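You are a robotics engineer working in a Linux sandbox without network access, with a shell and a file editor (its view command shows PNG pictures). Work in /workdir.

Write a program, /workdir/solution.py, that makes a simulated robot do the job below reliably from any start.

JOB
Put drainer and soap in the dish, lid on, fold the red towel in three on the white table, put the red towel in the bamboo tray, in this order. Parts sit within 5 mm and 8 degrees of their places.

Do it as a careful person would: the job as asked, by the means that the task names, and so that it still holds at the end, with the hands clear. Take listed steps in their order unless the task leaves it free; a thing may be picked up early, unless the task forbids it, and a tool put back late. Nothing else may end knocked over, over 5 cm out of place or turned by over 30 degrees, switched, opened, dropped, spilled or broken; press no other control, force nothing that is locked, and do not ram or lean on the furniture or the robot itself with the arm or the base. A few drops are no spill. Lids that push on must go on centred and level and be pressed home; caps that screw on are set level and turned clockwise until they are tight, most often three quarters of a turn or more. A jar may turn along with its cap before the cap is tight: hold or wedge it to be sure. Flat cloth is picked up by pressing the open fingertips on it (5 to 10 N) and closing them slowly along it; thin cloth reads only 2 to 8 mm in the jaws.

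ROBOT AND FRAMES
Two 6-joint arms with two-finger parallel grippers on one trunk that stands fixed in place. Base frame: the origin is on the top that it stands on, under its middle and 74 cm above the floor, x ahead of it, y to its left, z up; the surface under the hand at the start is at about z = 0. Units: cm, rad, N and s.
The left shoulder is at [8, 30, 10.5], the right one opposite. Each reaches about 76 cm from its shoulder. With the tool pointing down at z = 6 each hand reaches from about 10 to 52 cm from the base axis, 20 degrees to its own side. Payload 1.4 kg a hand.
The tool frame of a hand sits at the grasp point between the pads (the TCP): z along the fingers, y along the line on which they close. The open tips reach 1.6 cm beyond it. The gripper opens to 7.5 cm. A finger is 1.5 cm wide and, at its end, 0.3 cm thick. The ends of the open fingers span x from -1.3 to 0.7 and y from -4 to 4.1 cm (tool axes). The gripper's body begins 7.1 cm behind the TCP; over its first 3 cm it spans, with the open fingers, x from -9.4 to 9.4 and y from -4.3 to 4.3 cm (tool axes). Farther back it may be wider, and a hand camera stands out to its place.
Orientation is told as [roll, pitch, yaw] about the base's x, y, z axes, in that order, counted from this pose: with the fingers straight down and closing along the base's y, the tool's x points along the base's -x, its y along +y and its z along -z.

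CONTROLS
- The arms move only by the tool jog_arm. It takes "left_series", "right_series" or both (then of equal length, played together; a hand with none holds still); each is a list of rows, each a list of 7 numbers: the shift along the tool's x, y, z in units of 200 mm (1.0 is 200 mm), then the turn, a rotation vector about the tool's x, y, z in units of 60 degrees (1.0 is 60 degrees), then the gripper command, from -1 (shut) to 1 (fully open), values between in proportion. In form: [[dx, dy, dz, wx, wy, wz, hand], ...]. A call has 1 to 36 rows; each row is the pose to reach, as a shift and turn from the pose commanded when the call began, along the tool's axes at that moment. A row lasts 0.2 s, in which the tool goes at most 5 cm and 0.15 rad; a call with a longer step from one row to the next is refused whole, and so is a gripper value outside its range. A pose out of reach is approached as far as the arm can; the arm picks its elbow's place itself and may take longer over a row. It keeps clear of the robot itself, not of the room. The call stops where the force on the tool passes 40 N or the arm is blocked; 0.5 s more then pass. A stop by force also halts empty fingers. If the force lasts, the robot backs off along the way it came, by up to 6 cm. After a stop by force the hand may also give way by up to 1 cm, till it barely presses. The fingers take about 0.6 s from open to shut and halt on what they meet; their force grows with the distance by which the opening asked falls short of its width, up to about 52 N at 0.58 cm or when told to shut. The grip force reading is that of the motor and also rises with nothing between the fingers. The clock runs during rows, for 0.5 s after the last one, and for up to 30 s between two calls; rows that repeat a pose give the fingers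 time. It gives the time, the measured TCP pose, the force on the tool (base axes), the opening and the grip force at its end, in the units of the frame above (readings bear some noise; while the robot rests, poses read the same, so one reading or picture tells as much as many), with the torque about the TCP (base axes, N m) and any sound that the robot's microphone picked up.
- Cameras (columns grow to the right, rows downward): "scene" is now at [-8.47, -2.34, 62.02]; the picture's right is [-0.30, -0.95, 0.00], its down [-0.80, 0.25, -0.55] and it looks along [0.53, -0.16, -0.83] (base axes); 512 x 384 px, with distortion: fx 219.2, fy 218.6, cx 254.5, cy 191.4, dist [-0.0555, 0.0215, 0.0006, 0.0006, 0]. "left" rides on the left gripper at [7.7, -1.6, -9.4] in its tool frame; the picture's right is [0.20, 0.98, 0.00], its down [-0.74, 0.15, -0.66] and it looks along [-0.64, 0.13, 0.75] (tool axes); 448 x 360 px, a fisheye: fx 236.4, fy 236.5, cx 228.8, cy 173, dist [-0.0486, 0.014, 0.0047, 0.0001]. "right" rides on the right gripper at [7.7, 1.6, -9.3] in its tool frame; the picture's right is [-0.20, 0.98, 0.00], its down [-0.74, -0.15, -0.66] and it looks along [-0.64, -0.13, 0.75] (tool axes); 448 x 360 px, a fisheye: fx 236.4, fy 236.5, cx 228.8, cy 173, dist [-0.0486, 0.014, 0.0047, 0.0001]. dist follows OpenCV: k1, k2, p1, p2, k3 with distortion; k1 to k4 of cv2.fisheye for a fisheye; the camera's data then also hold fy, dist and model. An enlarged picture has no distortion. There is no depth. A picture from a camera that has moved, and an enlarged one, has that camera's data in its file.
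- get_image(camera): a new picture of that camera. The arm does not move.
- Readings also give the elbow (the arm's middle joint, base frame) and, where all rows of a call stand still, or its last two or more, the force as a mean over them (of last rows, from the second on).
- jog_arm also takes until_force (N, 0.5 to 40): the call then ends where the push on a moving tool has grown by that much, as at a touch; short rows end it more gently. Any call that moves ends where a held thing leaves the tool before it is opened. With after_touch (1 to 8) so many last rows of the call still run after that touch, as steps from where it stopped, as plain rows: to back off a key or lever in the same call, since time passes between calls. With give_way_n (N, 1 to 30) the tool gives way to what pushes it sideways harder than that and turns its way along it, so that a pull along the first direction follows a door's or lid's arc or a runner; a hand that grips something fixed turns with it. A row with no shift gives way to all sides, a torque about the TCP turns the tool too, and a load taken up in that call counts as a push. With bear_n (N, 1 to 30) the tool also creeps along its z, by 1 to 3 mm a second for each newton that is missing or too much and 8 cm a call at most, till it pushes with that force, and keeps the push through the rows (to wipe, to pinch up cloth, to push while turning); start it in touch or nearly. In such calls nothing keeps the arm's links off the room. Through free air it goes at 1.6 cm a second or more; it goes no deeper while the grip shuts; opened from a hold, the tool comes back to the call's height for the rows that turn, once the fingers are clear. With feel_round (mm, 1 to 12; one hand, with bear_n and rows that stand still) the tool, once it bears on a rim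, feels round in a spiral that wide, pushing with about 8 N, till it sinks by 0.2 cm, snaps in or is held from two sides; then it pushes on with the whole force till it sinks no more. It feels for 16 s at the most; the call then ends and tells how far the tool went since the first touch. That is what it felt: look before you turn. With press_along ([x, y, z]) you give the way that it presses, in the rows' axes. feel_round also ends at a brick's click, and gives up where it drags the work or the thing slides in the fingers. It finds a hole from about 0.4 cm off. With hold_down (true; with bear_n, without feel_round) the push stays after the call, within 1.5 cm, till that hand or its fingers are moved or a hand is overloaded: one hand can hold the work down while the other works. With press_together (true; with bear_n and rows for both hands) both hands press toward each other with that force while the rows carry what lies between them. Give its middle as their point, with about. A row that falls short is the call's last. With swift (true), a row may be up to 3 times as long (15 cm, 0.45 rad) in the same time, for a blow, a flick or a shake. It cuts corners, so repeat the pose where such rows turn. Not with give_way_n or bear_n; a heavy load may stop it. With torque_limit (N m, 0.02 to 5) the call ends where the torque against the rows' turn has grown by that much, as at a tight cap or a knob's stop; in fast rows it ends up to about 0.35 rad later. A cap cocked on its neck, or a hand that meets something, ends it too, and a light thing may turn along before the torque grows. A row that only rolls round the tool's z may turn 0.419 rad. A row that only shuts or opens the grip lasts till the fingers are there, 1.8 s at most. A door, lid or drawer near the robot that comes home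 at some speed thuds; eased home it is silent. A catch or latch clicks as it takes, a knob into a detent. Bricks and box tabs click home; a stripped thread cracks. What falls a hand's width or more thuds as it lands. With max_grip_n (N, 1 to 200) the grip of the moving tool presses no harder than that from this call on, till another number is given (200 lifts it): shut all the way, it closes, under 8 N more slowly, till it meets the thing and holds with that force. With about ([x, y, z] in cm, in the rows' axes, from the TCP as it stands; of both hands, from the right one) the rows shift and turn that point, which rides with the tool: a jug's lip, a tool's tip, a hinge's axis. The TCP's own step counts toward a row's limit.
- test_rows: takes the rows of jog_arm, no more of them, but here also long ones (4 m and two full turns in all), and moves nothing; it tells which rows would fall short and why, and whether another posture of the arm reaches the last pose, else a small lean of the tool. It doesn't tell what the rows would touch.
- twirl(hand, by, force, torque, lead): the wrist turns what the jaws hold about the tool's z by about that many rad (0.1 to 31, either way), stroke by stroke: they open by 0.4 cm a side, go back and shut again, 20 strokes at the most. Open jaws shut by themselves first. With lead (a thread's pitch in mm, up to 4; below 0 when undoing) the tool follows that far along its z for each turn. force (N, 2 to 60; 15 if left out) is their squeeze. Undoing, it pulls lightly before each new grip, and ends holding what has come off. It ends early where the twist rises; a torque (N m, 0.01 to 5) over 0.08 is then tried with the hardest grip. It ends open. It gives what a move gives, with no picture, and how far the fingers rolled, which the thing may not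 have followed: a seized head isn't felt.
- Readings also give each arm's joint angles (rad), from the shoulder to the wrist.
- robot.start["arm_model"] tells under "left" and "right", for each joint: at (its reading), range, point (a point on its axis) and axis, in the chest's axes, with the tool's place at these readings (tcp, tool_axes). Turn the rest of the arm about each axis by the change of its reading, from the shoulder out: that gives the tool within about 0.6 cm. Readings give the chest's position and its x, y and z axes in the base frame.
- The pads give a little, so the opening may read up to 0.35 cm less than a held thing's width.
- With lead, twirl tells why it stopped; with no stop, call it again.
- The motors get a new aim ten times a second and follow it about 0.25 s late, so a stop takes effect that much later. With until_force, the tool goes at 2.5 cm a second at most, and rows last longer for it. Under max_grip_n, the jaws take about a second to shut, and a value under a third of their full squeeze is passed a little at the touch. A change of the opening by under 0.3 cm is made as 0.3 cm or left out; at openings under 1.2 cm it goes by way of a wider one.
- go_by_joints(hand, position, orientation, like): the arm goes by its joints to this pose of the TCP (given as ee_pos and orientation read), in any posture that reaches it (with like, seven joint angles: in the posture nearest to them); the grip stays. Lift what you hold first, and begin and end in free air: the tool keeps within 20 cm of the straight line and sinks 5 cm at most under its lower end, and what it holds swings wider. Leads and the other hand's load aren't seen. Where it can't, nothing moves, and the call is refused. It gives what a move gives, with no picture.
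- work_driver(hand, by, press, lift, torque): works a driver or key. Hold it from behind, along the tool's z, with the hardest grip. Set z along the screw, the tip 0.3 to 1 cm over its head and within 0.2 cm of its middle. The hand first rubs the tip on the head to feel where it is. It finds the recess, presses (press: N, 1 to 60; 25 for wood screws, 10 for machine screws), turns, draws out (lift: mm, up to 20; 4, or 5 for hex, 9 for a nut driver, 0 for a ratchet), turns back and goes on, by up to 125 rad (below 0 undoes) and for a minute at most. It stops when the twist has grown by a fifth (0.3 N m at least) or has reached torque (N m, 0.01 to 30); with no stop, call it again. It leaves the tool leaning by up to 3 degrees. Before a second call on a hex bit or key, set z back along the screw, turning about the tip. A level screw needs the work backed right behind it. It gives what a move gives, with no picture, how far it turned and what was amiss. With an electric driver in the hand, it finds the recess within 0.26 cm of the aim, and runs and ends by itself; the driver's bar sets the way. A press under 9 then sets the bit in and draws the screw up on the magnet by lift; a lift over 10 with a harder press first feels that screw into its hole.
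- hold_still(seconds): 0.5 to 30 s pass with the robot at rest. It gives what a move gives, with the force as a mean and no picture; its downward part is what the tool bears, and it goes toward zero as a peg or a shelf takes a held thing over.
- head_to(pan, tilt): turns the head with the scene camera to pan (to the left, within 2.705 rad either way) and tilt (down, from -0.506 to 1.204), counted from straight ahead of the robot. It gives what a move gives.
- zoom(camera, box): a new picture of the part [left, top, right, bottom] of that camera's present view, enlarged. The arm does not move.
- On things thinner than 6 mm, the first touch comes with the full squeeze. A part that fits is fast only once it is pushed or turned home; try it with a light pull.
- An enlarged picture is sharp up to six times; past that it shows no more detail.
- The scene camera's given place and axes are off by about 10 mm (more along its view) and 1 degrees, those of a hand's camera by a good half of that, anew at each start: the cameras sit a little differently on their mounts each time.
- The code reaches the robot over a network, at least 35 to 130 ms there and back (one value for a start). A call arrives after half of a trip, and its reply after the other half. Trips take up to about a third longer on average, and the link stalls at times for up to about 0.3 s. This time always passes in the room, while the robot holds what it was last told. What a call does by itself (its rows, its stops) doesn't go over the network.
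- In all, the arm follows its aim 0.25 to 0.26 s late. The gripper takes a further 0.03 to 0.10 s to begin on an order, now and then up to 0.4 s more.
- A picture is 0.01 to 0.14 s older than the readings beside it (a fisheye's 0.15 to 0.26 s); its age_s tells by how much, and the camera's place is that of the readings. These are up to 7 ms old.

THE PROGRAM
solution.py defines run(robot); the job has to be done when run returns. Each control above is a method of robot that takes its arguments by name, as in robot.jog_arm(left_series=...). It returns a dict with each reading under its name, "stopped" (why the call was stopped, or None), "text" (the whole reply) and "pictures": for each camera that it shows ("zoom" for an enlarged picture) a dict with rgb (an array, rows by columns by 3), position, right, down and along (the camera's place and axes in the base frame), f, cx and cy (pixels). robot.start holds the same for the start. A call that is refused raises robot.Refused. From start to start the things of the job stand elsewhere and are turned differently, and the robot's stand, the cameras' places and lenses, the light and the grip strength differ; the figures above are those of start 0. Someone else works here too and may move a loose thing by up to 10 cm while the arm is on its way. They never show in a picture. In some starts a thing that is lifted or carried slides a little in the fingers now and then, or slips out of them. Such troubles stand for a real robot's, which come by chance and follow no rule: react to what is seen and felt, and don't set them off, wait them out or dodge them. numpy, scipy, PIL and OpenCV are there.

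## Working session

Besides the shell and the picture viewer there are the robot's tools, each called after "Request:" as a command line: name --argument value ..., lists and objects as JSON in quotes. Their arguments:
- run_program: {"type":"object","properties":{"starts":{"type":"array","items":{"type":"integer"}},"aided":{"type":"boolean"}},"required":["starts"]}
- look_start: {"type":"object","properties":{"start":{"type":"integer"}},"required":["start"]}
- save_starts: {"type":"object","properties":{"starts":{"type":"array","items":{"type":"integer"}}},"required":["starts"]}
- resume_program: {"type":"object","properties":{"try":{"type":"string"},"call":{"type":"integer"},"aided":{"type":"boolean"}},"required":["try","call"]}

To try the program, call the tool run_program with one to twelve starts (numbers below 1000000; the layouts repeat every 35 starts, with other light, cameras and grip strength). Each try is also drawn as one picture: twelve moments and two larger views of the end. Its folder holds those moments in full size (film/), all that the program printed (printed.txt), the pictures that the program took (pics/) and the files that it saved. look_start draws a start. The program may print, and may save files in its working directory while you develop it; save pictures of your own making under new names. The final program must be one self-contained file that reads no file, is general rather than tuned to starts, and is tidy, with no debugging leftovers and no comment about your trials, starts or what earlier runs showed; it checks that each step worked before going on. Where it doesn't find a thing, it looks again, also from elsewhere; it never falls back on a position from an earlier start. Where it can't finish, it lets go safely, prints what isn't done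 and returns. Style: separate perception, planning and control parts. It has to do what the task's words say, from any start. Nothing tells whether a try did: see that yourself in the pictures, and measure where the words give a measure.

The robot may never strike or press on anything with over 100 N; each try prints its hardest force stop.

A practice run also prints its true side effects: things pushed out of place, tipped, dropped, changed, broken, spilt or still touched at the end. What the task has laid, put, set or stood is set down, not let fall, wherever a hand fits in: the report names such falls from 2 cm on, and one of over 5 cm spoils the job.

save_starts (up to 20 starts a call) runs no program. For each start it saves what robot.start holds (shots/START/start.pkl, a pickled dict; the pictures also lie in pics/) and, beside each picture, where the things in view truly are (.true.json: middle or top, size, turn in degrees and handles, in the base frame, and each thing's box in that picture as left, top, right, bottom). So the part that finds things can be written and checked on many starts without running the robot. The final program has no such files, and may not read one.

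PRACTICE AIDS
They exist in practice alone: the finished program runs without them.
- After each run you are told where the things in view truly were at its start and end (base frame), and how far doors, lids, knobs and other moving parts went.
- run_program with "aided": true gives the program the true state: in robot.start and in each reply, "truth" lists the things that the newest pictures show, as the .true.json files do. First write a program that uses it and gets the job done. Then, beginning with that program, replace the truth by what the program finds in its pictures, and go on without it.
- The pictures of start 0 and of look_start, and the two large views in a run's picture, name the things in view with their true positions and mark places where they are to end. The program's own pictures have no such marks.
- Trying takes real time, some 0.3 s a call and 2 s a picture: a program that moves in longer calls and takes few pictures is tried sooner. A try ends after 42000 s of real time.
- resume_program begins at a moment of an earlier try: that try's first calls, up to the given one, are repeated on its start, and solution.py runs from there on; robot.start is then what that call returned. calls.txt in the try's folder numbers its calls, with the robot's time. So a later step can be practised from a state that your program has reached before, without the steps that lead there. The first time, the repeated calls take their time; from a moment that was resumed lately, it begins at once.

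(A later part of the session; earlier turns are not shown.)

```bash
cd /workdir/dev; cat src/10_head.py src/20_geom.py src/30_control.py
```

```text
"""Assemble the soap dish, fold the towel in three and lay it in the tray.

Lengths are in cm and angles in rad, in the robot's base frame. A pose is a pair (position, rotation matrix).
The file has five parts: geometry, control, perception, planning and the job itself.
"""
import itertools
from dataclasses import dataclass, field, replace

import cv2
import numpy as np
from scipy import ndimage
from scipy.optimize import least_squares
from scipy.spatial.transform import Rotation

HANDS = ("left", "right")
SIDE = {"left": 1.0, "right": -1.0}
UP = np.array([0.0, 0.0, 1.0])


class Failed(Exception):
    """A step did not work out."""


# ======================================================================================================================
# Geometry and the model of the arms
# ======================================================================================================================

DOWN = np.diag([-1.0, 1.0, -1.0])
OPEN = 7.5
TIP = np.array([0.1, 0.0, 1.6])
SHOULDER_HEIGHT, SHOULDER_OUT = 10.48, 2.0
UPPER_ARM, FOREARM, WRIST, ELBOW_BEND = 26.4, 25.23, 7.4, 0.2403
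WRIST_TO_TCP = np.array([4.41, 0.0, 16.63])
LIMITS = np.array([[-2.58, 3.02], [-1.536, 2.059], [0.5, 3.054], [-1.536, 1.536], [0.035, 3.107], [-2.059, 2.059]])
DEAD_BAND = np.array([0.006, 0.013, 0.010, 0.011, 0.002, 0.006])
STIFFNESS = np.array([8000.0, 8000.0, 8000.0, 1000.0, 1000.0, 1000.0])
PARKED = np.array([0.0, -0.62, 1.42, 1.0, np.pi / 2, 0.0])
LOOKOUT = np.array([0.0, 0.1, 1.25, 1.5, np.pi / 2, 0.0])
POLE_RADIUS = 2.2

# Spheres that cover an arm: link (0 base, 1 upper arm, 2 forearm, 3 wrist, 4 tool), place in its frame, radius.
ARM_SPHERES = np.array([
    [0, 0, 0, 2, 6], [0, 0, 0, 6, 5.9], [0, 1.9, 0, 9.1, 5.9], [0, 0, 7, 0, 3], [0, 1.3, -7.7, 1.1, 4.7],
    [1, 0, 0, 5.5, 4.8], [1, 0, 0, 14, 3.6], [1, 0, 0, 21, 4.4], [1, 0, 0, 26.4, 5],
    [2, -3, -1.5, 6, 4.3], [2, -2.1, 0.5, 12, 3], [2, -2, 0.5, 17, 2.8], [2, -1.8, 0.5, 22, 2.6],
    [3, -0.6, -1, -0.4, 3.5], [3, -0.6, -1, 5.6, 3], [3, -7.4, 0, 7.2, 3.1],
    [4, -4.4, 0, -14.3, 3.2], [4, -4.4, 0, -10, 3.2], [4, -8.4, 4, -8.5, 2], [4, -8.4, -4, -8.5, 2],
    [4, -0.8, 3.3, -8.3, 1.9], [4, -0.8, -3.3, -8.3, 1.9], [4, 3.5, -0.8, -10.5, 1.3], [4, 7.9, -1.7, -10.5, 2.2]])
LINK = ARM_SPHERES[:, 0].astype(int)
RADII = ARM_SPHERES[:, 4]
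OWN_BODY = np.flatnonzero((LINK == 0) | ((LINK == 1) & (ARM_SPHERES[:, 3] < 18)))
OWN_HAND = np.flatnonzero(LINK >= 3)


def turn_about(axis, angle):
    """Rotation matrices about a base axis (0, 1, 2) for an angle or an array of them."""
    angle = np.asarray(angle, float)
    first, second = (axis + 1) % 3, (axis + 2) % 3
    out = np.zeros(angle.shape + (3, 3))
    out[..., axis, axis] = 1.0
    out[..., first, first] = out[..., second, second] = np.cos(angle)
    out[..., second, first] = np.sin(angle)
    out[..., first, second] = -np.sin(angle)
    return out


def rotation_vector(rot):
    return Rotation.from_matrix(rot).as_rotvec()


def rotation_matrix(vector):
    return Rotation.from_rotvec(vector).as_matrix()


def unit(vector):
    return np.asarray(vector, float) / np.linalg.norm(vector, axis=-1, keepdims=True)


def heading(vector):
    return np.arctan2(vector[..., 1], vector[..., 0])


def direction(angle):
    return np.stack([np.cos(angle), np.sin(angle)], -1)


def normal(vector):
    """A plane vector turned left by a right angle."""
    return np.stack([-vector[..., 1], vector[..., 0]], -1)


def wrap(angle, period=2 * np.pi):
    return (angle + period / 2) % period - period / 2


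def at_height(xy, z):
    xy = np.asarray(xy, float)[..., :2]
    return np.concatenate([xy, np.broadcast_to(z, xy.shape[:-1])[..., None]], -1)


def tool_axes(yaw, tilt=0.0, toward=None):
    """The fingers down and turned by yaw, then swung up by tilt so that they point to the heading `toward`."""
    toward = yaw if toward is None else toward
    return turn_about(2, toward) @ turn_about(1, -np.asarray(tilt)) @ turn_about(2, np.asarray(yaw) - toward) @ DOWN


def standing(xy, yaw, height=0.0):
    return at_height(xy, height), turn_about(2, yaw)


def yaw_of(pose):
    return heading(pose[1][..., 0])


def placed(points, pose):
    return pose[0] + points @ pose[1].T


def compose(outer, inner):
    return placed(inner[0], outer), outer[1] @ inner[1]


def inverted(pose):
    return -pose[0] @ pose[1], pose[1].T


def raised(pose, by):
    return pose[0] + by * UP, pose[1]


def distance(first, second):
    """How far apart two places are, seen from above."""
    return np.linalg.norm(np.asarray(first, float)[..., :2] - np.asarray(second, float)[..., :2], axis=-1)


def square_grid(centre, half, step):
    line = np.arange(-half, half + step / 2, step)
    return np.asarray(centre, float)[:2] + np.stack(np.meshgrid(line, line), -1)


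def blend(first, second, share):
    """The pose that lies this share of the way from the first to the second."""
    turn = rotation_vector(first[1].T @ second[1])
    return first[0] + (second[0] - first[0]) * share, first[1] @ rotation_matrix(turn * share)


def tip_of(pose):
    """The point between the fingertips."""
    return pose[0] + pose[1] @ TIP


def tcp_for(tip, rot):
    return np.asarray(tip, float) - rot @ TIP


def arm_base(hand):
    return np.array([6.0, 30.0 * SIDE[hand], 0.0])


def bearing(hand, point):
    return heading(np.asarray(point, float)[..., :2] - arm_base(hand)[:2])


def link_frames(hand, joints):
    """Origins and axes of the five links, the tool last, for one set of joint angles or an array of them."""
    q = np.moveaxis(np.asarray(joints, float), -1, 0)
    base = turn_about(2, -SIDE[hand] * q[0])
    upper = base @ turn_about(1, q[1])
    fore = base @ turn_about(1, q[1] + q[2] - ELBOW_BEND)
    wrist = base @ turn_about(1, q[1] + q[2] + q[3])
    tool = wrist @ turn_about(0, -SIDE[hand] * (q[4] - np.pi / 2)) @ turn_about(2, -SIDE[hand] * q[5])
    shoulder = arm_base(hand) + SHOULDER_HEIGHT * UP + SHOULDER_OUT * base[..., 0]
    elbow = shoulder + UPPER_ARM * upper[..., 2]
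    hinge = elbow + FOREARM * fore[..., 2]
    tcp = hinge + WRIST * wrist[..., 2] + tool @ WRIST_TO_TCP
    origins = np.stack([np.broadcast_to(arm_base(hand), tcp.shape), shoulder, elbow, hinge, tcp], -2)
    return origins, np.stack([base, upper, fore, wrist, tool], -3)


def forward(hand, joints):
    origins, axes = link_frames(hand, joints)
    return origins[..., 4, :], axes[..., 4, :, :]


def inverse(hand, position, rot):
    """Joint angles (elbow up) for one pose or an array of them; NaN where the arm is too short."""
    wrist = position - rot @ WRIST_TO_TCP - arm_base(hand) - SHOULDER_HEIGHT * UP
    azimuth = heading(wrist)
    local = turn_about(2, -azimuth) @ rot
    pitch = np.arctan2(local[..., 0, 2], local[..., 2, 2]) % (2 * np.pi)
    sideways = -np.arcsin(np.clip(local[..., 1, 2], -1, 1))
    roll = np.arctan2(local[..., 1, 0], local[..., 1, 1])
    out = np.hypot(wrist[..., 0], wrist[..., 1]) - SHOULDER_OUT - WRIST * np.sin(pitch)
    up = wrist[..., 2] - WRIST * np.cos(pitch)
    cosine = (out ** 2 + up ** 2 - UPPER_ARM ** 2 - FOREARM ** 2) / (2 * UPPER_ARM * FOREARM)
    cosine = np.where(np.abs(cosine) <= 1, cosine, np.nan)
    elbow = np.arccos(cosine)
    shoulder = np.arctan2(out, up) - np.arctan2(FOREARM * np.sin(elbow), UPPER_ARM + FOREARM * cosine)
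    return np.stack([-SIDE[hand] * azimuth, shoulder, elbow + ELBOW_BEND, pitch - shoulder - elbow - ELBOW_BEND,
                     np.pi / 2 - SIDE[hand] * sideways, -SIDE[hand] * roll], -1)


def joint_room(joints):
    """How far the joints are from their nearest end; negative where the pose is out of reach."""
    return np.nan_to_num(np.minimum(joints - LIMITS[:, 0], LIMITS[:, 1] - joints).min(-1), nan=-1.0)


def leaning(hand, pose, by):
    """The pose with the fingers swung outward, away from the arm's base."""
    return pose[0], rotation_matrix(-by * at_height(normal(direction(bearing(hand, pose[0]))), 0.0)) @ pose[1]


def reaching(hand, pose, most_lean):
    """Joint angles for a pose, with the tool leaning outward as little as it has to; None if that is too much."""
    options = (inverse(hand, *leaning(hand, pose, lean)) for lean in np.arange(0, most_lean + 1e-6, 0.02))
    return next((joints for joints in options if joint_room(joints) > 0.02), None)


def within_reach(hand, pose):
    """The pose with the tool leaning outward as far as it has to."""
    joints = reaching(hand, pose, 0.6)
    return pose if joints is None else forward(hand, joints)


def pressing(hand, pose, force):
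    """The command with which soft joints press the fingertips, which rest at this pose, straight down with this force."""
    joints = inverse(hand, *pose[:2])
    levers = (tip_of(forward(hand, joints + 1e-4 * np.eye(6))) - tip_of(forward(hand, joints)))[:, 2] / 1e-4
    return (*forward(hand, np.clip(joints - force * levers / STIFFNESS, *(LIMITS.T + [[0.01], [-0.01]]))), *pose[2:])


def arm_spheres(hand, joints, opening=0.0):
    """Centres and radii of spheres that cover the arm; the last eight are the fingers, the very last two their tips."""
    origins, axes = link_frames(hand, np.nan_to_num(joints))
    half = opening / 2
    fingers = np.array([[x, side * (half + y), z, radius] for x, y, z, radius in
                        ((-2.6, 1.0, -5.5, 1.7), (-1.5, 0.7, -3.0, 1.3), (-0.7, 0.4, -0.8, 1.0), (-0.3, 0.1, 0.9, 0.7))
                        for side in (-1, 1)])
    places = np.vstack([ARM_SPHERES[:, 1:4] * [1, SIDE[hand], 1], fingers[:, :3]])
    links = np.append(LINK, [4] * len(fingers))
    centres = origins[..., links, :] + np.einsum("...kab,kb->...ka", axes[..., links, :, :], places)
    return centres, np.append(RADII, fingers[:, 3])


def sphere_gap(first, second):
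    apart = np.linalg.norm(first[0][..., :, None, :] - second[0][..., None, :, :], axis=-1)
    return (apart - first[1][:, None] - second[1]).min((-1, -2))


def own_gap(spheres):
    """The least gap between an arm's hand and its own base, and between the arm and the camera pole."""
    centres, radii = spheres
    hand = np.append(OWN_HAND, np.arange(len(RADII), len(radii)))
    to_base = sphere_gap((centres[..., hand, :], radii[hand]), (centres[..., OWN_BODY, :], radii[OWN_BODY]))
    pole = np.where(centres[..., 2] - radii < 4, 5.0, POLE_RADIUS)
    return np.minimum(to_base, (np.hypot(centres[..., 0], centres[..., 1]) - radii - pole).min(-1))


# ======================================================================================================================
# Control
# ======================================================================================================================

class Arms:
    """Moves the arms along paths of poses and keeps track of the pose and opening that each one was last told."""

    ROWS, ROW_SHIFT, ROW_TURN = 36, 4.9, 0.147
    SWING = np.array([0.7, 1, 1, 1, 1, 0.7])

    def __init__(self, robot):
        self.robot = robot
        self.reading = robot.start
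        self.aim = {hand: self.pose(hand) for hand in HANDS}
        self.opening = {hand: OPEN if self.width(hand) > 1 else 0.0 for hand in HANDS}

    def pose(self, hand):
        turned = Rotation.from_euler("xyz", self.reading[f"{hand}_orientation"]).as_matrix()
        return np.array(self.reading[f"{hand}_ee_pos"], float), turned @ DOWN

    def joints(self, hand):
        return np.delete(self.reading[f"{hand}_joint angles"], 2)

    def width(self, hand):
        return self.reading[f"{hand}_width"]

    def call(self, control, **arguments):
        reply = getattr(self.robot, control)(**arguments)
        if "left_ee_pos" in reply:
            self.reading = reply
        return reply

    def steps(self, paths, shift, turn):
        """Cuts paths of equal length into rows that both hands can play together."""
        rows = {hand: [] for hand in paths}
        last = {hand: (*self.aim[hand], self.opening[hand]) for hand in paths}
        for points in zip(*paths.values()):
            goals = {hand: (np.asarray(p[0], float), p[1], p[2] if len(p) > 2 else last[hand][2])
                     for hand, p in zip(paths, points)}
            count = max(max(np.linalg.norm(goal[0] - last[hand][0]) / shift,
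                            np.linalg.norm(rotation_vector(last[hand][1].T @ goal[1])) / turn, 1)
                        for hand, goal in goals.items())
            count = int(np.ceil(count))
            for hand, goal in goals.items():
                rows[hand] += [(*blend(last[hand], goal, (k + 1) / count), goal[2]) for k in range(count)]
            last = goals
        return rows

    def eased(self, hand, rows):
        """The rows with a start and a stop that take one swing of the hanging towel, and so don't set it swinging."""
        rows = [(*self.aim[hand], rows[0][2])] + rows
        progress = np.cumsum(np.convolve(np.ones(len(rows) - 1), self.SWING / self.SWING.sum()))
        index = np.minimum(progress.astype(int), len(rows) - 2)
        return [(*blend(rows[k], rows[k + 1], share), rows[k + 1][2]) for k, share in zip(index, progress - index)]

    def follow(self, paths, shift=ROW_SHIFT, turn=ROW_TURN, ease=False, **options):
        """Plays paths of (position, rotation[, opening]); tells whether they were played to the end."""
        rows = self.steps(paths, shift, turn)
        if ease:
            rows = {hand: self.eased(hand, series) for hand, series in rows.items()}
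        for first in range(0, len(next(iter(rows.values()))), self.ROWS):
            chunk = {hand: series[first:first + self.ROWS] for hand, series in rows.items()}
            before = {hand: self.joints(hand) for hand in chunk}
            series = {f"{hand}_series": [self.encode(hand, *row) for row in chunk[hand]] for hand in chunk}
            reply = self.call("jog_arm", **series, **options)
            cut_short = bool(reply["stopped"]) or "out of reach" in reply["text"]
            for hand in chunk:
                if not cut_short:
                    self.aim[hand], self.opening[hand] = chunk[hand][-1][:2], chunk[hand][-1][2]
                elif "on the row's line" in (reply["stopped"] or ""):
                    self.rest_on_path(hand, [(*self.aim[hand], self.opening[hand])] + chunk[hand])
                else:
                    self.opening[hand] = chunk[hand][0][2]
                    self.resync(hand, before[hand])
            if cut_short:
                return False
        return True

    def encode(self, hand, position, rot, opening):
        start, axes = self.aim[hand]
        row = [*(axes.T @ (position - start) / 20), *(rotation_vector(axes.T @ rot) / (np.pi / 3)),
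               np.clip(2 * opening / OPEN - 1, -1, 1)]
        return [float(value) for value in row]

    def rest_on_path(self, hand, rows):
        """After a touch the command lies on the path, as far along as the tool got."""
        points = [(*blend(a, b, share), b[2]) for a, b in zip(rows, rows[1:]) for share in np.linspace(0, 1, 8)]
        nearest = min(points, key=lambda point: np.linalg.norm(point[0] - self.pose(hand)[0]))
        self.aim[hand], self.opening[hand] = nearest[:2], nearest[2]

    def resync(self, hand, earlier_joints):
        """Works out the command from the readings: a joint trails it by its friction, the way that it last moved."""
        joints = self.joints(hand)
        self.aim[hand] = forward(hand, joints + DEAD_BAND * np.clip((joints - earlier_joints) / 0.01, -1, 1))

    def go(self, goals, **options):
        return self.follow({hand: [goal] for hand, goal in goals.items()}, **options)

    def shift(self, hand, by, **options):
        return self.go({hand: (self.aim[hand][0] + by, self.aim[hand][1])}, **options)

    def set_jaws(self, hands, opening, **options):
        return self.go({hand: (*self.aim[hand], opening) for hand in hands}, **options)

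    def overshoot(self, hand, pose):
        """The command that brings the readings to this pose in spite of the joints' friction."""
        joints = reaching(hand, pose, 0.16)
        if joints is None:
            raise Failed(f"the {hand} hand cannot reach its aim")
        return (*forward(hand, joints + DEAD_BAND * np.clip((joints - self.joints(hand)) / 0.004, -1, 1)), *pose[2:])

    def settle(self, goals, shift=2.0, **options):
        """A short, straight move that ends with the readings, rather than the command, at the goals."""
        return self.go({hand: self.overshoot(hand, goal) for hand, goal in goals.items()}, shift=shift, **options)
```

```bash
cd /workdir/dev; cat src/40_percep.py src/42_things.py
```

```text
# ======================================================================================================================
# Perception: cameras and colours
# ======================================================================================================================

@dataclass
class View:
    """A picture with its camera.

    The columns of `axes` are the picture's right, its down and the line of sight; `hidden` marks the robot itself.
    """
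    rgb: np.ndarray
    position: np.ndarray
    axes: np.ndarray
    matrix: np.ndarray
    distortion: np.ndarray
    fisheye: bool
    hidden: np.ndarray = False

    @classmethod
    def of(cls, picture):
        matrix = np.array([[picture["f"], 0, picture["cx"]], [0, picture.get("fy", picture["f"]), picture["cy"]],
                           [0, 0, 1.0]])
        axes = Rotation.from_matrix(np.array([picture["right"], picture["down"], picture["along"]]).T).as_matrix()
        return cls(np.asarray(picture["rgb"]), np.array(picture["position"], float), axes, matrix,
                   np.array(picture.get("dist", np.zeros(5)), float), picture.get("model") == "fisheye")

    def moved(self, correction):
        """The same picture from a camera that is shifted and turned by six numbers in its own axes."""
        return replace(self, position=self.position + self.axes @ correction[:3],
                       axes=self.axes @ rotation_matrix(correction[3:]))

    def project(self, points):
        local = (np.asarray(points, float) - self.position) @ self.axes
        across = np.maximum(np.hypot(local[..., 0], local[..., 1]), 1e-9)
        if self.fisheye:
            angle = np.arctan2(across, local[..., 2])
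            flat = local[..., :2] * (angle * np.polyval([*self.distortion[::-1], 1], angle ** 2) / across)[..., None]
        else:
            k1, k2, p1, p2, k3 = self.distortion
            x, y = np.moveaxis(local[..., :2] / np.maximum(local[..., 2:], 1e-3), -1, 0)
            r2 = x * x + y * y
            gain = np.polyval([k3, k2, k1, 1], np.minimum(r2, 3.0))
            flat = np.stack([x * gain + 2 * p1 * x * y + p2 * (r2 + 2 * x * x),
                             y * gain + 2 * p2 * x * y + p1 * (r2 + 2 * y * y)], -1)
        return flat * self.matrix[[0, 1], [0, 1]] + self.matrix[:2, 2]

    def rays(self, pixels):
        pixels = np.asarray(pixels, float)
        flat = (pixels - self.matrix[:2, 2]) / self.matrix[[0, 1], [0, 1]]
        if self.fisheye:
            angle = radius = np.maximum(np.linalg.norm(flat, axis=-1, keepdims=True), 1e-9)
            for _ in range(6):
                angle = radius / np.polyval([*self.distortion[::-1], 1], angle ** 2)
            local = np.concatenate([flat / radius * np.sin(angle), np.cos(angle)], -1)
        else:
            if self.distortion.any():
                flat = cv2.undistortPoints(pixels.reshape(-1, 1, 2), self.matrix, self.distortion).reshape(flat.shape)
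            local = unit(at_height(flat, 1.0))
        return local @ self.axes.T

    def on_plane(self, pixels, height):
        """Where the pixels' rays meet the level plane at this height."""
        rays = self.rays(pixels)
        return self.position + rays * ((height - self.position[2]) / np.minimum(rays[..., 2], -1e-3))[..., None]

    def sees(self, points, border=2):
        pixels = self.project(points)
        ahead = (np.asarray(points, float) - self.position) @ self.axes[:, 2] > 0.5
        return ahead & np.all((pixels >= border) & (pixels < np.array(self.rgb.shape[1::-1]) - 1 - border), -1)


def sample(image, pixels):
    """Interpolated values of an image at an array of pixel places."""
    pixels = np.asarray(pixels, np.float32)
    grid = pixels.reshape(-1, pixels.shape[-2], 2) if pixels.ndim > 1 else pixels.reshape(1, 1, 2)
    values = cv2.remap(image, grid, None, cv2.INTER_LINEAR, borderMode=cv2.BORDER_REPLICATE)
    return values.reshape(pixels.shape[:-1] + image.shape[2:])


def scale_at(view, point):
    """Pixels to a centimetre."""
    return np.linalg.norm(view.project(point + 0.1 * view.axes[:, 0]) - view.project(point)) * 10


def hull_mask(view, groups, margin=0.0):
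    """The pixels inside the convex hull of any of these groups of pixels, or within a margin of it."""
    mask = np.zeros(view.rgb.shape[:2], np.uint8)
    for pixels in groups:
        hull = cv2.convexHull(np.clip(np.round(pixels), -4000, 4000).astype(np.int32).reshape(-1, 2))
        cv2.fillPoly(mask, [hull], 1)
        cv2.polylines(mask, [hull], True, 1, 1 + int(2 * margin))
    return mask.astype(bool)


# Each material's hue, how far that may stray (degrees), and its least saturation in the shade and in glare.
COLOURS = {"red": (6, 14, 0.38, 0.32), "wood": (35, 13, 0.29, 0.16), "teal": (160, 48, 0.12, 0.12),
           "purple": (276, 42, 0.12, 0.12)}
FINGERTIP = np.array([0.48, 0.17, 1.6])
FINGER = np.array([[0.55, 0, 1.6], [0.55, 0.35, 1.6], [-0.6, 0, 1.6], [0.6, 0, -1], [-1.3, 0, -1], [0.5, 2.4, -5],
                   [0.5, 2.6, -7], [0.3, 0, -7], [-4, 0, -7], [-4, 2.6, -7], [-0.3, 1.3, -2]])
PLATE_HOLES = np.array([[4, 21, 0.1], [8, 21, 0.1], [4, 25, 0.1], [8, 25, 0.1], [4, 35, 0.1], [4, 39, 0.1]])


def white_point(rgb):
    """The colour of the bright, nearly grey surfaces in a picture, with a mean of one."""
    pixels = rgb[::3, ::3].reshape(-1, 3).astype(np.float32)
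    high, low = pixels.max(1), pixels.min(1)
    pixels = pixels[(high < 250) & (low > 0.55 * high) & (low > 40)]
    if len(pixels) < 200:
        return None
    pixels = pixels[pixels.sum(1) >= np.percentile(pixels.sum(1), 60)]
    return np.median(pixels / pixels.mean(1, keepdims=True), 0)


def balanced(rgb, white):
    """The picture as floats without its colour cast; burnt-out pixels stay white."""
    rgb = rgb.astype(np.float32)
    burnt = np.clip((rgb.max(-1, keepdims=True) - 240) / 15, 0, 1) * (rgb.min(-1, keepdims=True) > 190)
    return (rgb / white * (1 - burnt) + rgb.max(-1, keepdims=True) * burnt).astype(np.float32) / 255


def colour_strength(rgb, material):
    """How much each pixel looks like the material, from 0 to 1."""
    hue, spread, *saturations = COLOURS[material]
    hsv = cv2.cvtColor(cv2.GaussianBlur(rgb, (0, 0), 0.8), cv2.COLOR_RGB2HSV)
    saturation = np.interp(hsv[..., 2], (0.55, 0.85), saturations).astype(np.float32)
    by_hue = 0.5 + (spread - np.abs(wrap(hsv[..., 0] - hue, 360))) / (0.6 * spread)
    by_saturation = 0.5 + (hsv[..., 1] - saturation) / np.minimum(1.2 * saturation, 0.2)
    by_chroma = hsv[..., 1] * hsv[..., 2] / 0.045 - 0.5
    return np.clip(np.minimum(np.minimum(by_hue, by_saturation), by_chroma), 0, 1)


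def colour_mask(rgb, material):
    return colour_strength(rgb, material) > 0.5


def fingertips(pose, opening):
    """The two corners of the fingers that stand out farthest in the hand's own picture."""
    return pose[0] + (FINGERTIP + [0, opening / 2, 0]) * [[1, -1, 1], [1, 1, 1]] @ pose[1].T


def find_fingertip(brightness, guess):
    """The apex of the dark finger that reaches up to about this pixel, or None where the contrast is poor."""
    zoom, (left, top) = 4, np.round(guess).astype(int) - (28, 24)
    window = cv2.resize(brightness[top:top + 64, left:left + 56], None, fx=zoom, fy=zoom, interpolation=cv2.INTER_CUBIC)
    dark, bright = np.percentile(window, 6), np.percentile(window[:40 * zoom], 30)
    if bright < 1.7 * dark + 0.06:
        return None
    labels, _ = ndimage.label(window < (1.2 * dark + 0.8 * bright) / 2)
    at_foot = np.bincount(labels[-1], minlength=2)[1:]
    rows, columns = np.nonzero(labels == at_foot.argmax() + 1)
    if not at_foot.any() or rows.min() == 0:
        return None
    apex = rows < rows.min() + 2 * zoom
    return (np.array([columns[apex].mean(), rows.min()]) + 0.5) / zoom - 0.5 + (left, top)


def mount_correction(view, tips, brightness):
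    """The shift of a hand's camera that puts the fingertips where its picture shows them, or None."""
    found = [find_fingertip(brightness, pixel) for pixel in view.project(tips)]
    if any(pixel is None for pixel in found):
        return None
    spread = np.array([0.3, 0.3, 0.75, 0.008, 0.008, 0.008])
    fit = least_squares(lambda x: np.append((view.moved(x * spread).project(tips) - found).ravel() / 0.5, x), np.zeros(6))
    return fit.x * spread if fit.cost < 14 else None


def find_holes(view, holes):
    """Pairs of a base plate's hole and the pixel at which a close-up shows it."""
    brightness = cv2.GaussianBlur(view.rgb.max(-1), (0, 0), 1.0)
    size = np.linalg.norm(view.project(holes[0] + [0, 0.55, 0]) - view.project(holes[0]))
    plate = cv2.morphologyEx(brightness, cv2.MORPH_OPEN, np.ones((int(2 * size), int(2 * size))))
    table = np.percentile(brightness, 80)
    labels, count = ndimage.label((brightness - plate > 0.35 * (table - plate)) & (plate < 0.62 * table))
    spots = []
    for index, box in enumerate(ndimage.find_objects(labels), 1):
        rows, columns = np.nonzero(labels[box] == index)
        extent = np.array([np.ptp(columns), np.ptp(rows)]) + 1
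        if extent.min() > 0.7 * size and extent.max() < 1.5 * size and len(rows) > 0.65 * extent.prod():
            spots.append((columns.mean() + box[1].start, rows.mean() + box[0].start))
    if not spots:
        return []
    offsets = np.array(spots)[None] - view.project(holes)[:, None]
    misses = np.linalg.norm(offsets[None] - offsets.reshape(-1, 1, 1, 2), axis=-1)
    votes = (misses.min(2) < 1.2 * size).sum(1) - np.linalg.norm(offsets.reshape(-1, 2), axis=1) / (7 * size)
    misses = misses[votes.argmax()]
    return [(hole, spots[row.argmin()]) for hole, row in zip(holes, misses) if row.min() < 1.2 * size]


def scene_correction(whole, close_ups):
    """The shift of the scene camera that puts the holes of the base plates where the close-ups show them, or None."""
    holes, pixels = [], []
    for hand, view in close_ups.items():
        found = find_holes(view, PLATE_HOLES * [1, SIDE[hand], 1])
        if len(found) < 3:
            return None
        holes += [hole for hole, _ in found]
        pixels += [whole.project(view.on_plane(pixel, 0.0)) for _, pixel in found]
    spread = np.array([0.6, 0.6, 0.9, 0.011, 0.011, 0.011])
    holes, pixels = np.array(holes), np.array(pixels)
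    while len(holes) >= 6:
        fit = least_squares(lambda x: np.append((whole.moved(x * spread).project(holes) - pixels).ravel() / 0.08, x),
                            np.zeros(6))
        misses = np.linalg.norm(fit.fun[:-6].reshape(-1, 2), axis=1)
        if misses.max() < 4:
            return fit.x * spread
        holes, pixels = np.delete(holes, misses.argmax(), 0), np.delete(pixels, misses.argmax(), 0)
    return None


def robot_mask(view, camera, arms):
    """The part of a picture that the robot hides."""
    if camera in HANDS:
        fingers = [placed((FINGER + [0, arms.width(camera) / 2, 0]) * [1, side, 1], arms.pose(camera)) for side in (-1, 1)]
        unlit = ndimage.binary_opening(view.rgb.max(-1) < 0.1, iterations=4)
        return hull_mask(view, [view.project(finger) for finger in fingers], 3) | ndimage.binary_dilation(unlit, iterations=4)
    groups = []
    for hand in HANDS:
        for centre, radius in list(zip(*arm_spheres(hand, arms.joints(hand), arms.width(hand))))[5:]:
            ray = unit(centre - view.position)
            if ray @ view.axes[:, 2] > 0.5:
                across = unit(np.cross(ray, view.axes[:, 1]))
                ring = direction(np.arange(0, 6.2, 0.52)) @ np.stack([across, np.cross(ray, across)])
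                groups.append(view.project(centre + radius * ring))
    return hull_mask(view, groups)


class Eyes:
    """Takes pictures, and gives them free of colour cast and with the cameras' places corrected."""

    def __init__(self, arms):
        self.arms = arms
        self.white = {camera: np.ones(3) for camera in ("scene", *HANDS)}
        self.correction = {camera: np.zeros(6) for camera in self.white}
        self.mounts = {hand: [] for hand in HANDS}
        for camera, picture in arms.reading.get("pictures", {}).items():
            self.develop(camera, picture)

    def develop(self, camera, picture):
        view = View.of(picture)
        white = white_point(view.rgb)
        if white is not None:
            self.white[camera] = white
        view.rgb = balanced(view.rgb, self.white[camera])
        if camera in HANDS and self.arms.opening[camera] == OPEN and len(self.mounts[camera]) < 5:
            tips = fingertips(self.arms.pose(camera), self.arms.width(camera))
            mount = mount_correction(view, tips, view.rgb.max(-1))
            if mount is not None:
                self.mounts[camera].append(mount)
                self.correction[camera] = np.median(self.mounts[camera], 0)
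        return self.corrected(camera, view)

    def corrected(self, camera, view):
        view = view.moved(self.correction[camera])
        return replace(view, hidden=robot_mask(view, camera, self.arms))

    def look(self, camera):
        return self.develop(camera, self.arms.call("get_image", camera=camera)["pictures"][camera])

    def enlarge(self, camera, whole, points):
        """A close-up that holds these points; `whole` is a picture of that camera from where it is now."""
        pixels = whole.project(np.reshape(points, (-1, 3)))
        frame = np.array(whole.rgb.shape[1::-1], float)
        size = frame * np.clip((np.ptp(pixels, axis=0) / frame).max(), 1 / 6, 0.98)
        corner = np.clip((pixels.min(0) + pixels.max(0) - size) / 2, 0, frame - size - 0.01)
        reply = self.arms.call("zoom", camera=camera, box=[float(value) for value in (*corner, *(corner + size))])
        view = View.of(reply["pictures"]["zoom"])
        view.rgb = balanced(view.rgb, self.white[camera])
        return self.corrected(camera, view)

    def calibrate_scene(self):
        """Corrects the scene camera's place by the base plates, which have to be in view."""
        self.correction["scene"] = np.zeros(6)
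        whole = self.look("scene")
        plates = {hand: self.enlarge("scene", whole, arm_base(hand) + [[-6, -13, 0], [6, 13, 0]]) for hand in HANDS}
        correction = scene_correction(whole, plates)
        if correction is not None:
            self.correction["scene"] = correction
        return correction is not None
# ======================================================================================================================
# Perception: rigid things
# ======================================================================================================================

def rounded_ring(half_length, half_width, radius, height):
    angles = np.radians(np.arange(0, 91, 15)[None] + np.arange(0, 360, 90)[:, None])
    corners = np.array([[1, 1], [-1, 1], [-1, -1], [1, -1]]) * (half_length - radius, half_width - radius)
    return at_height((corners[:, None] + radius * direction(angles)).reshape(-1, 2), height)


def bulged_ring(half_length, half_width, power, height):
    rays = direction(np.radians(np.arange(0, 360, 7.5)))
    return at_height(rays / np.linalg.norm(rays, power, axis=1, keepdims=True) * (half_length, half_width), height)


class Shape:
    """A thing as the convex hull of some rings. Its origin is the middle of its foot, and x runs along its length.

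    Below `mirrors` its sides show the table rather than their own colour.
    """

    def __init__(self, name, material, height, rings, mirrors=-1.0):
        self.name, self.material, self.height, self.mirrors = name, material, height, mirrors
        self.points = np.concatenate(rings)
        self.half = self.points[:, :2].max(0)


DISH = Shape("dish", "teal", 1.3, [bulged_ring(6.17, 4.56, 4.9, 0.1), bulged_ring(6.2, 4.59, 4.9, 0.3),
                                   rounded_ring(5.05, 3.45, 1.65, 1.2)])
DRAINER = Shape("drainer", "wood", 1.3, [rounded_ring(4.2, 2.6, 0.1, height) for height in (0.55, 1.3)])
SOAP = Shape("soap", "purple", 1.9, [rounded_ring(3.1 - inset, 2.0 - inset, 0.6 - inset, height)
                                     for inset, height in ((0.3, 0.08), (0, 0.55), (0, 1.35), (0.3, 1.82))])
LID = Shape("lid", "teal", 6.3, [rounded_ring(5.67 - inset, 4.07 - inset, 2.1 - inset, height)
                                 for inset, height in ((0, 0), (0, 3.6), (0.13, 4.0), (0.6, 4.2))], mirrors=3.0)
TRAY = Shape("tray", "wood", 2.8, [rounded_ring(18.5 - inset, 12.5 - inset, 1.6 - inset, height)
                                   for inset, height in ((0.2, 0), (0, 0.4), (0, 2.6), (0.2, 2.8))])
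TABLE_HALF = np.array([69.0, 35.0])
SEAT = {DRAINER: 0.6, SOAP: 1.9, LID: 0.5}


def outline(view, shape, pose, count=96):
    """Evenly spaced points of the thing's outline as this camera sees it, in the thing's own frame."""
    rays = placed(shape.points, pose) - view.position
    along = unit(rays.mean(0))
    right = unit(np.cross(view.axes[:, 1], along))
    flat = rays @ np.stack([right, np.cross(along, right)], 1) / (rays @ along)[:, None]
    hull = cv2.convexHull(flat.astype(np.float32), returnPoints=False)[:, 0]
    hull = np.append(hull, hull[0])
    length = np.append(0, np.cumsum(np.linalg.norm(np.diff(flat[hull], axis=0), axis=1)))
    marks = np.linspace(0, length[-1], count, endpoint=False)
    return np.stack([np.interp(marks, length, column) for column in shape.points[hull].T], 1)


def silhouette(view, shape, pose, margin=0.0):
    pixels = view.project(placed(outline(view, shape, pose, 48), pose))
    return hull_mask(view, [pixels], margin * scale_at(view, pose[0]))


def material_map(view, shape):
    """Where the picture shows the thing's material, with its slots filled in."""
    strength = colour_strength(view.rgb, shape.material)
    if shape is DRAINER:
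        slot = int(0.45 * view.matrix[0, 0] / (view.position[2] / max(-view.axes[2, 2], 0.6))) | 1
        strength = cv2.morphologyEx(strength, cv2.MORPH_CLOSE, cv2.getStructuringElement(cv2.MORPH_ELLIPSE, (slot + 2,) * 2))
    return strength


def edges_near(rgb, strength, hidden, pixels, reach):
    """For the points of an outline: the outward normal, the edge's place, whether there is one, and whether that is unknown.

    The edge is the steepest change of colour close to where the material ends.
    """
    outward = -normal(unit(np.roll(pixels, -1, 0) - np.roll(pixels, 1, 0)))
    along = np.linspace(-1.4, 1.4, 57) * reach
    places = pixels[:, None] + outward[:, None] * along[:, None]
    step = along[1] - along[0]
    blur = max(1.0 / step, 1.0)
    profile = sample(strength, places)
    fall = -ndimage.gaussian_filter1d(profile, blur, axis=1, order=1) * blur * 2.5
    beyond = np.maximum.accumulate(ndimage.uniform_filter1d(profile, 5, axis=1)[:, ::-1], 1)[:, ::-1]
    beyond = beyond[:, np.minimum(np.arange(57) + int(3 * blur) + 2, 56)]
    best = (fall * (1.05 - beyond) * (np.abs(along) <= reach)).argmax(1)
    change = np.linalg.norm(ndimage.gaussian_filter1d(sample(rgb, places), blur, axis=1, order=1), axis=-1)
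    weight = ((change + 1e-4) * np.exp(-((along - along[best, None]) / max(2.5, step)) ** 2)) ** 6
    edges = pixels + outward * (weight @ along / weight.sum(1))[:, None]
    inside = np.all((edges > 3) & (edges < np.array(strength.shape[::-1]) - 4), 1)
    found, within = fall[np.arange(len(pixels)), best] > 0.2, sample(rgb, pixels - 3 * outward)
    washed_out = ~found & ((within.min(-1) > 0.93) | (within.max(-1) < 0.17))
    return outward, edges, found, (sample(hidden, edges) > 0.1) | (sample(hidden, pixels) > 0.1) | ~inside | washed_out


def shifted(pose, change):
    return pose[0] + change[:3], rotation_matrix(change[3:]) @ pose[1]


ON_TABLE = np.array([5, 5, 1e-3, 1e-4, 1e-4, 1])


def fit_outline(view, shape, pose, spread=ON_TABLE, hidden=False, reaches=(1.2, 0.6, 0.3, 0.25)):
    """The pose near this one in which the outline lies on the picture's edges.

    Also gives the share of the outline's visible part that agrees, and the share of it that is visible. Glare eats
    into glazed things, so on them an edge well inside the outline counts for little.
    """
    strength, hidden = material_map(view, shape), (view.hidden | hidden).astype(np.float32)
    change, glare = np.zeros(6), 2.0 if shape.material == "teal" else 50.0
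    for reach in reaches:
        now = shifted(pose, change * spread)
        points = outline(view, shape, now)
        scale = scale_at(view, now[0])
        outward, edges, found, unknown = edges_near(view.rgb, strength, hidden, view.project(placed(points, now)),
                                                    max(reach * scale, 2.5))
        unknown |= points[:, 2] < shape.mirrors
        found, noise = found & ~unknown, max(0.03, 0.006 * shape.half[0]) * scale + 0.5

        def misses(x):
            return ((view.project(placed(points, shifted(pose, x * spread))) - edges) * outward).sum(1)

        def costs(x):
            error = misses(x)[found] / (noise + 0.25 * (reach - reaches[-1]) * scale)
            error = np.where(error > 0, glare * np.tanh(error / glare), error)
            return np.append(np.sign(error) * np.sqrt(np.log1p(error ** 2)) * 0.6, x)

        change = least_squares(costs, change, method="lm", diff_step=1e-4, xtol=1e-4).x
    agrees = found & (np.abs(misses(change)) < 2 * noise)
    return shifted(pose, change * spread), agrees.sum() / max((~unknown).sum(), 1), (~unknown).mean()


def search_outline(view, shape, pose, reach, turns=(0.0,), hidden=False):
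    """The pose, slid sideways by up to `reach` and turned, whose outline best parts the material from what is round it."""
    strength, known = material_map(view, shape), (~(view.hidden | hidden)).astype(np.float32)
    band = 0.09 * shape.half[0] + 0.1
    slides = at_height(square_grid((0, 0), reach, band * 0.8).reshape(-1, 2), 0.0)
    best = (-np.inf, pose)
    for turn in turns:
        turned = (pose[0], turn_about(2, turn) @ pose[1])
        points = outline(view, shape, turned, 40)
        pixels = view.project(placed(points, turned))
        outward = -normal(unit(np.roll(pixels, -1, 0) - np.roll(pixels, 1, 0))) * band * scale_at(view, pose[0])
        keep = points[:, 2] >= shape.mirrors
        pixels = view.project(placed(points[keep], turned) + slides[:, None])
        inner, outer = pixels - outward[keep], pixels + outward[keep]
        weight = sample(known, inner) * sample(known, outer)
        scores = ((sample(strength, inner) - sample(strength, outer)) * weight).sum(1) / (weight.sum(1) + 20)
        if scores.max() > best[0]:
            best = (scores.max(), (pose[0] + slides[scores.argmax()], turned[1]))
    return best[1], best[0]


def find_table(view):
    """The pose of the table top: the rectangle that is brighter than its surroundings all along its edge."""
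    length, width = (2 * TABLE_HALF).astype(int)
    white = np.log(view.rgb.min(-1) + 0.05)
    known = (view.rgb.max(-1) > 0.15) & ~colour_mask(view.rgb, "red") & ~colour_mask(view.rgb, "teal")
    best = (-np.inf, None)
    for yaw in np.radians(np.arange(0, 180, 1.0)):
        grid = placed(at_height(square_grid((0, 0), 120, 1.0), 0.0), standing((25, 10), yaw))
        pixels = view.project(grid)
        values, seen = sample(white, pixels), sample(known.astype(np.float32), pixels) * view.sees(grid)
        score = 0.0
        for axis, span, gap in ((0, length, width), (1, width, length)):
            rise = np.clip(np.roll(values, -1, axis) - np.roll(values, 1, axis), -0.25, 0.25)
            rise *= np.roll(seen, -1, axis) * np.roll(seen, 1, axis)
            rise = ndimage.uniform_filter1d(rise, span, 1 - axis, mode="constant") * span
            score += ndimage.shift(rise, np.eye(2)[axis] * gap / 2, order=0)
            score -= ndimage.shift(rise, -np.eye(2)[axis] * gap / 2, order=0)
        if score.max() > best[0]:
            best = (score.max(), standing(grid.reshape(-1, 3)[score.argmax()], yaw))
    return best[1]


def table_margin(table, points):
    """How far inside the table's edge the points are."""
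    local = (np.asarray(points, float)[..., :2] - table[0][:2]) @ table[1][:2, :2]
    return (TABLE_HALF - np.abs(local)).min(-1)


def patches(view, table, material, size, height, without=False):
    """The places on the table where most of a material lies within about `size`, the best first."""
    grid = at_height(square_grid((35, 10), 85, 0.5), height)
    strength = colour_strength(view.rgb, material) * ~(view.hidden | without)
    amount = sample(strength.astype(np.float32), view.project(grid)) * view.sees(grid) * (table_margin(table, grid) > -1)
    amount = cv2.GaussianBlur(amount, (0, 0), size)
    peaks = (amount == ndimage.maximum_filter(amount, int(3 * size) | 1)) & (amount > 0.1)
    return grid[peaks][np.argsort(-amount[peaks])][:, :2]
```

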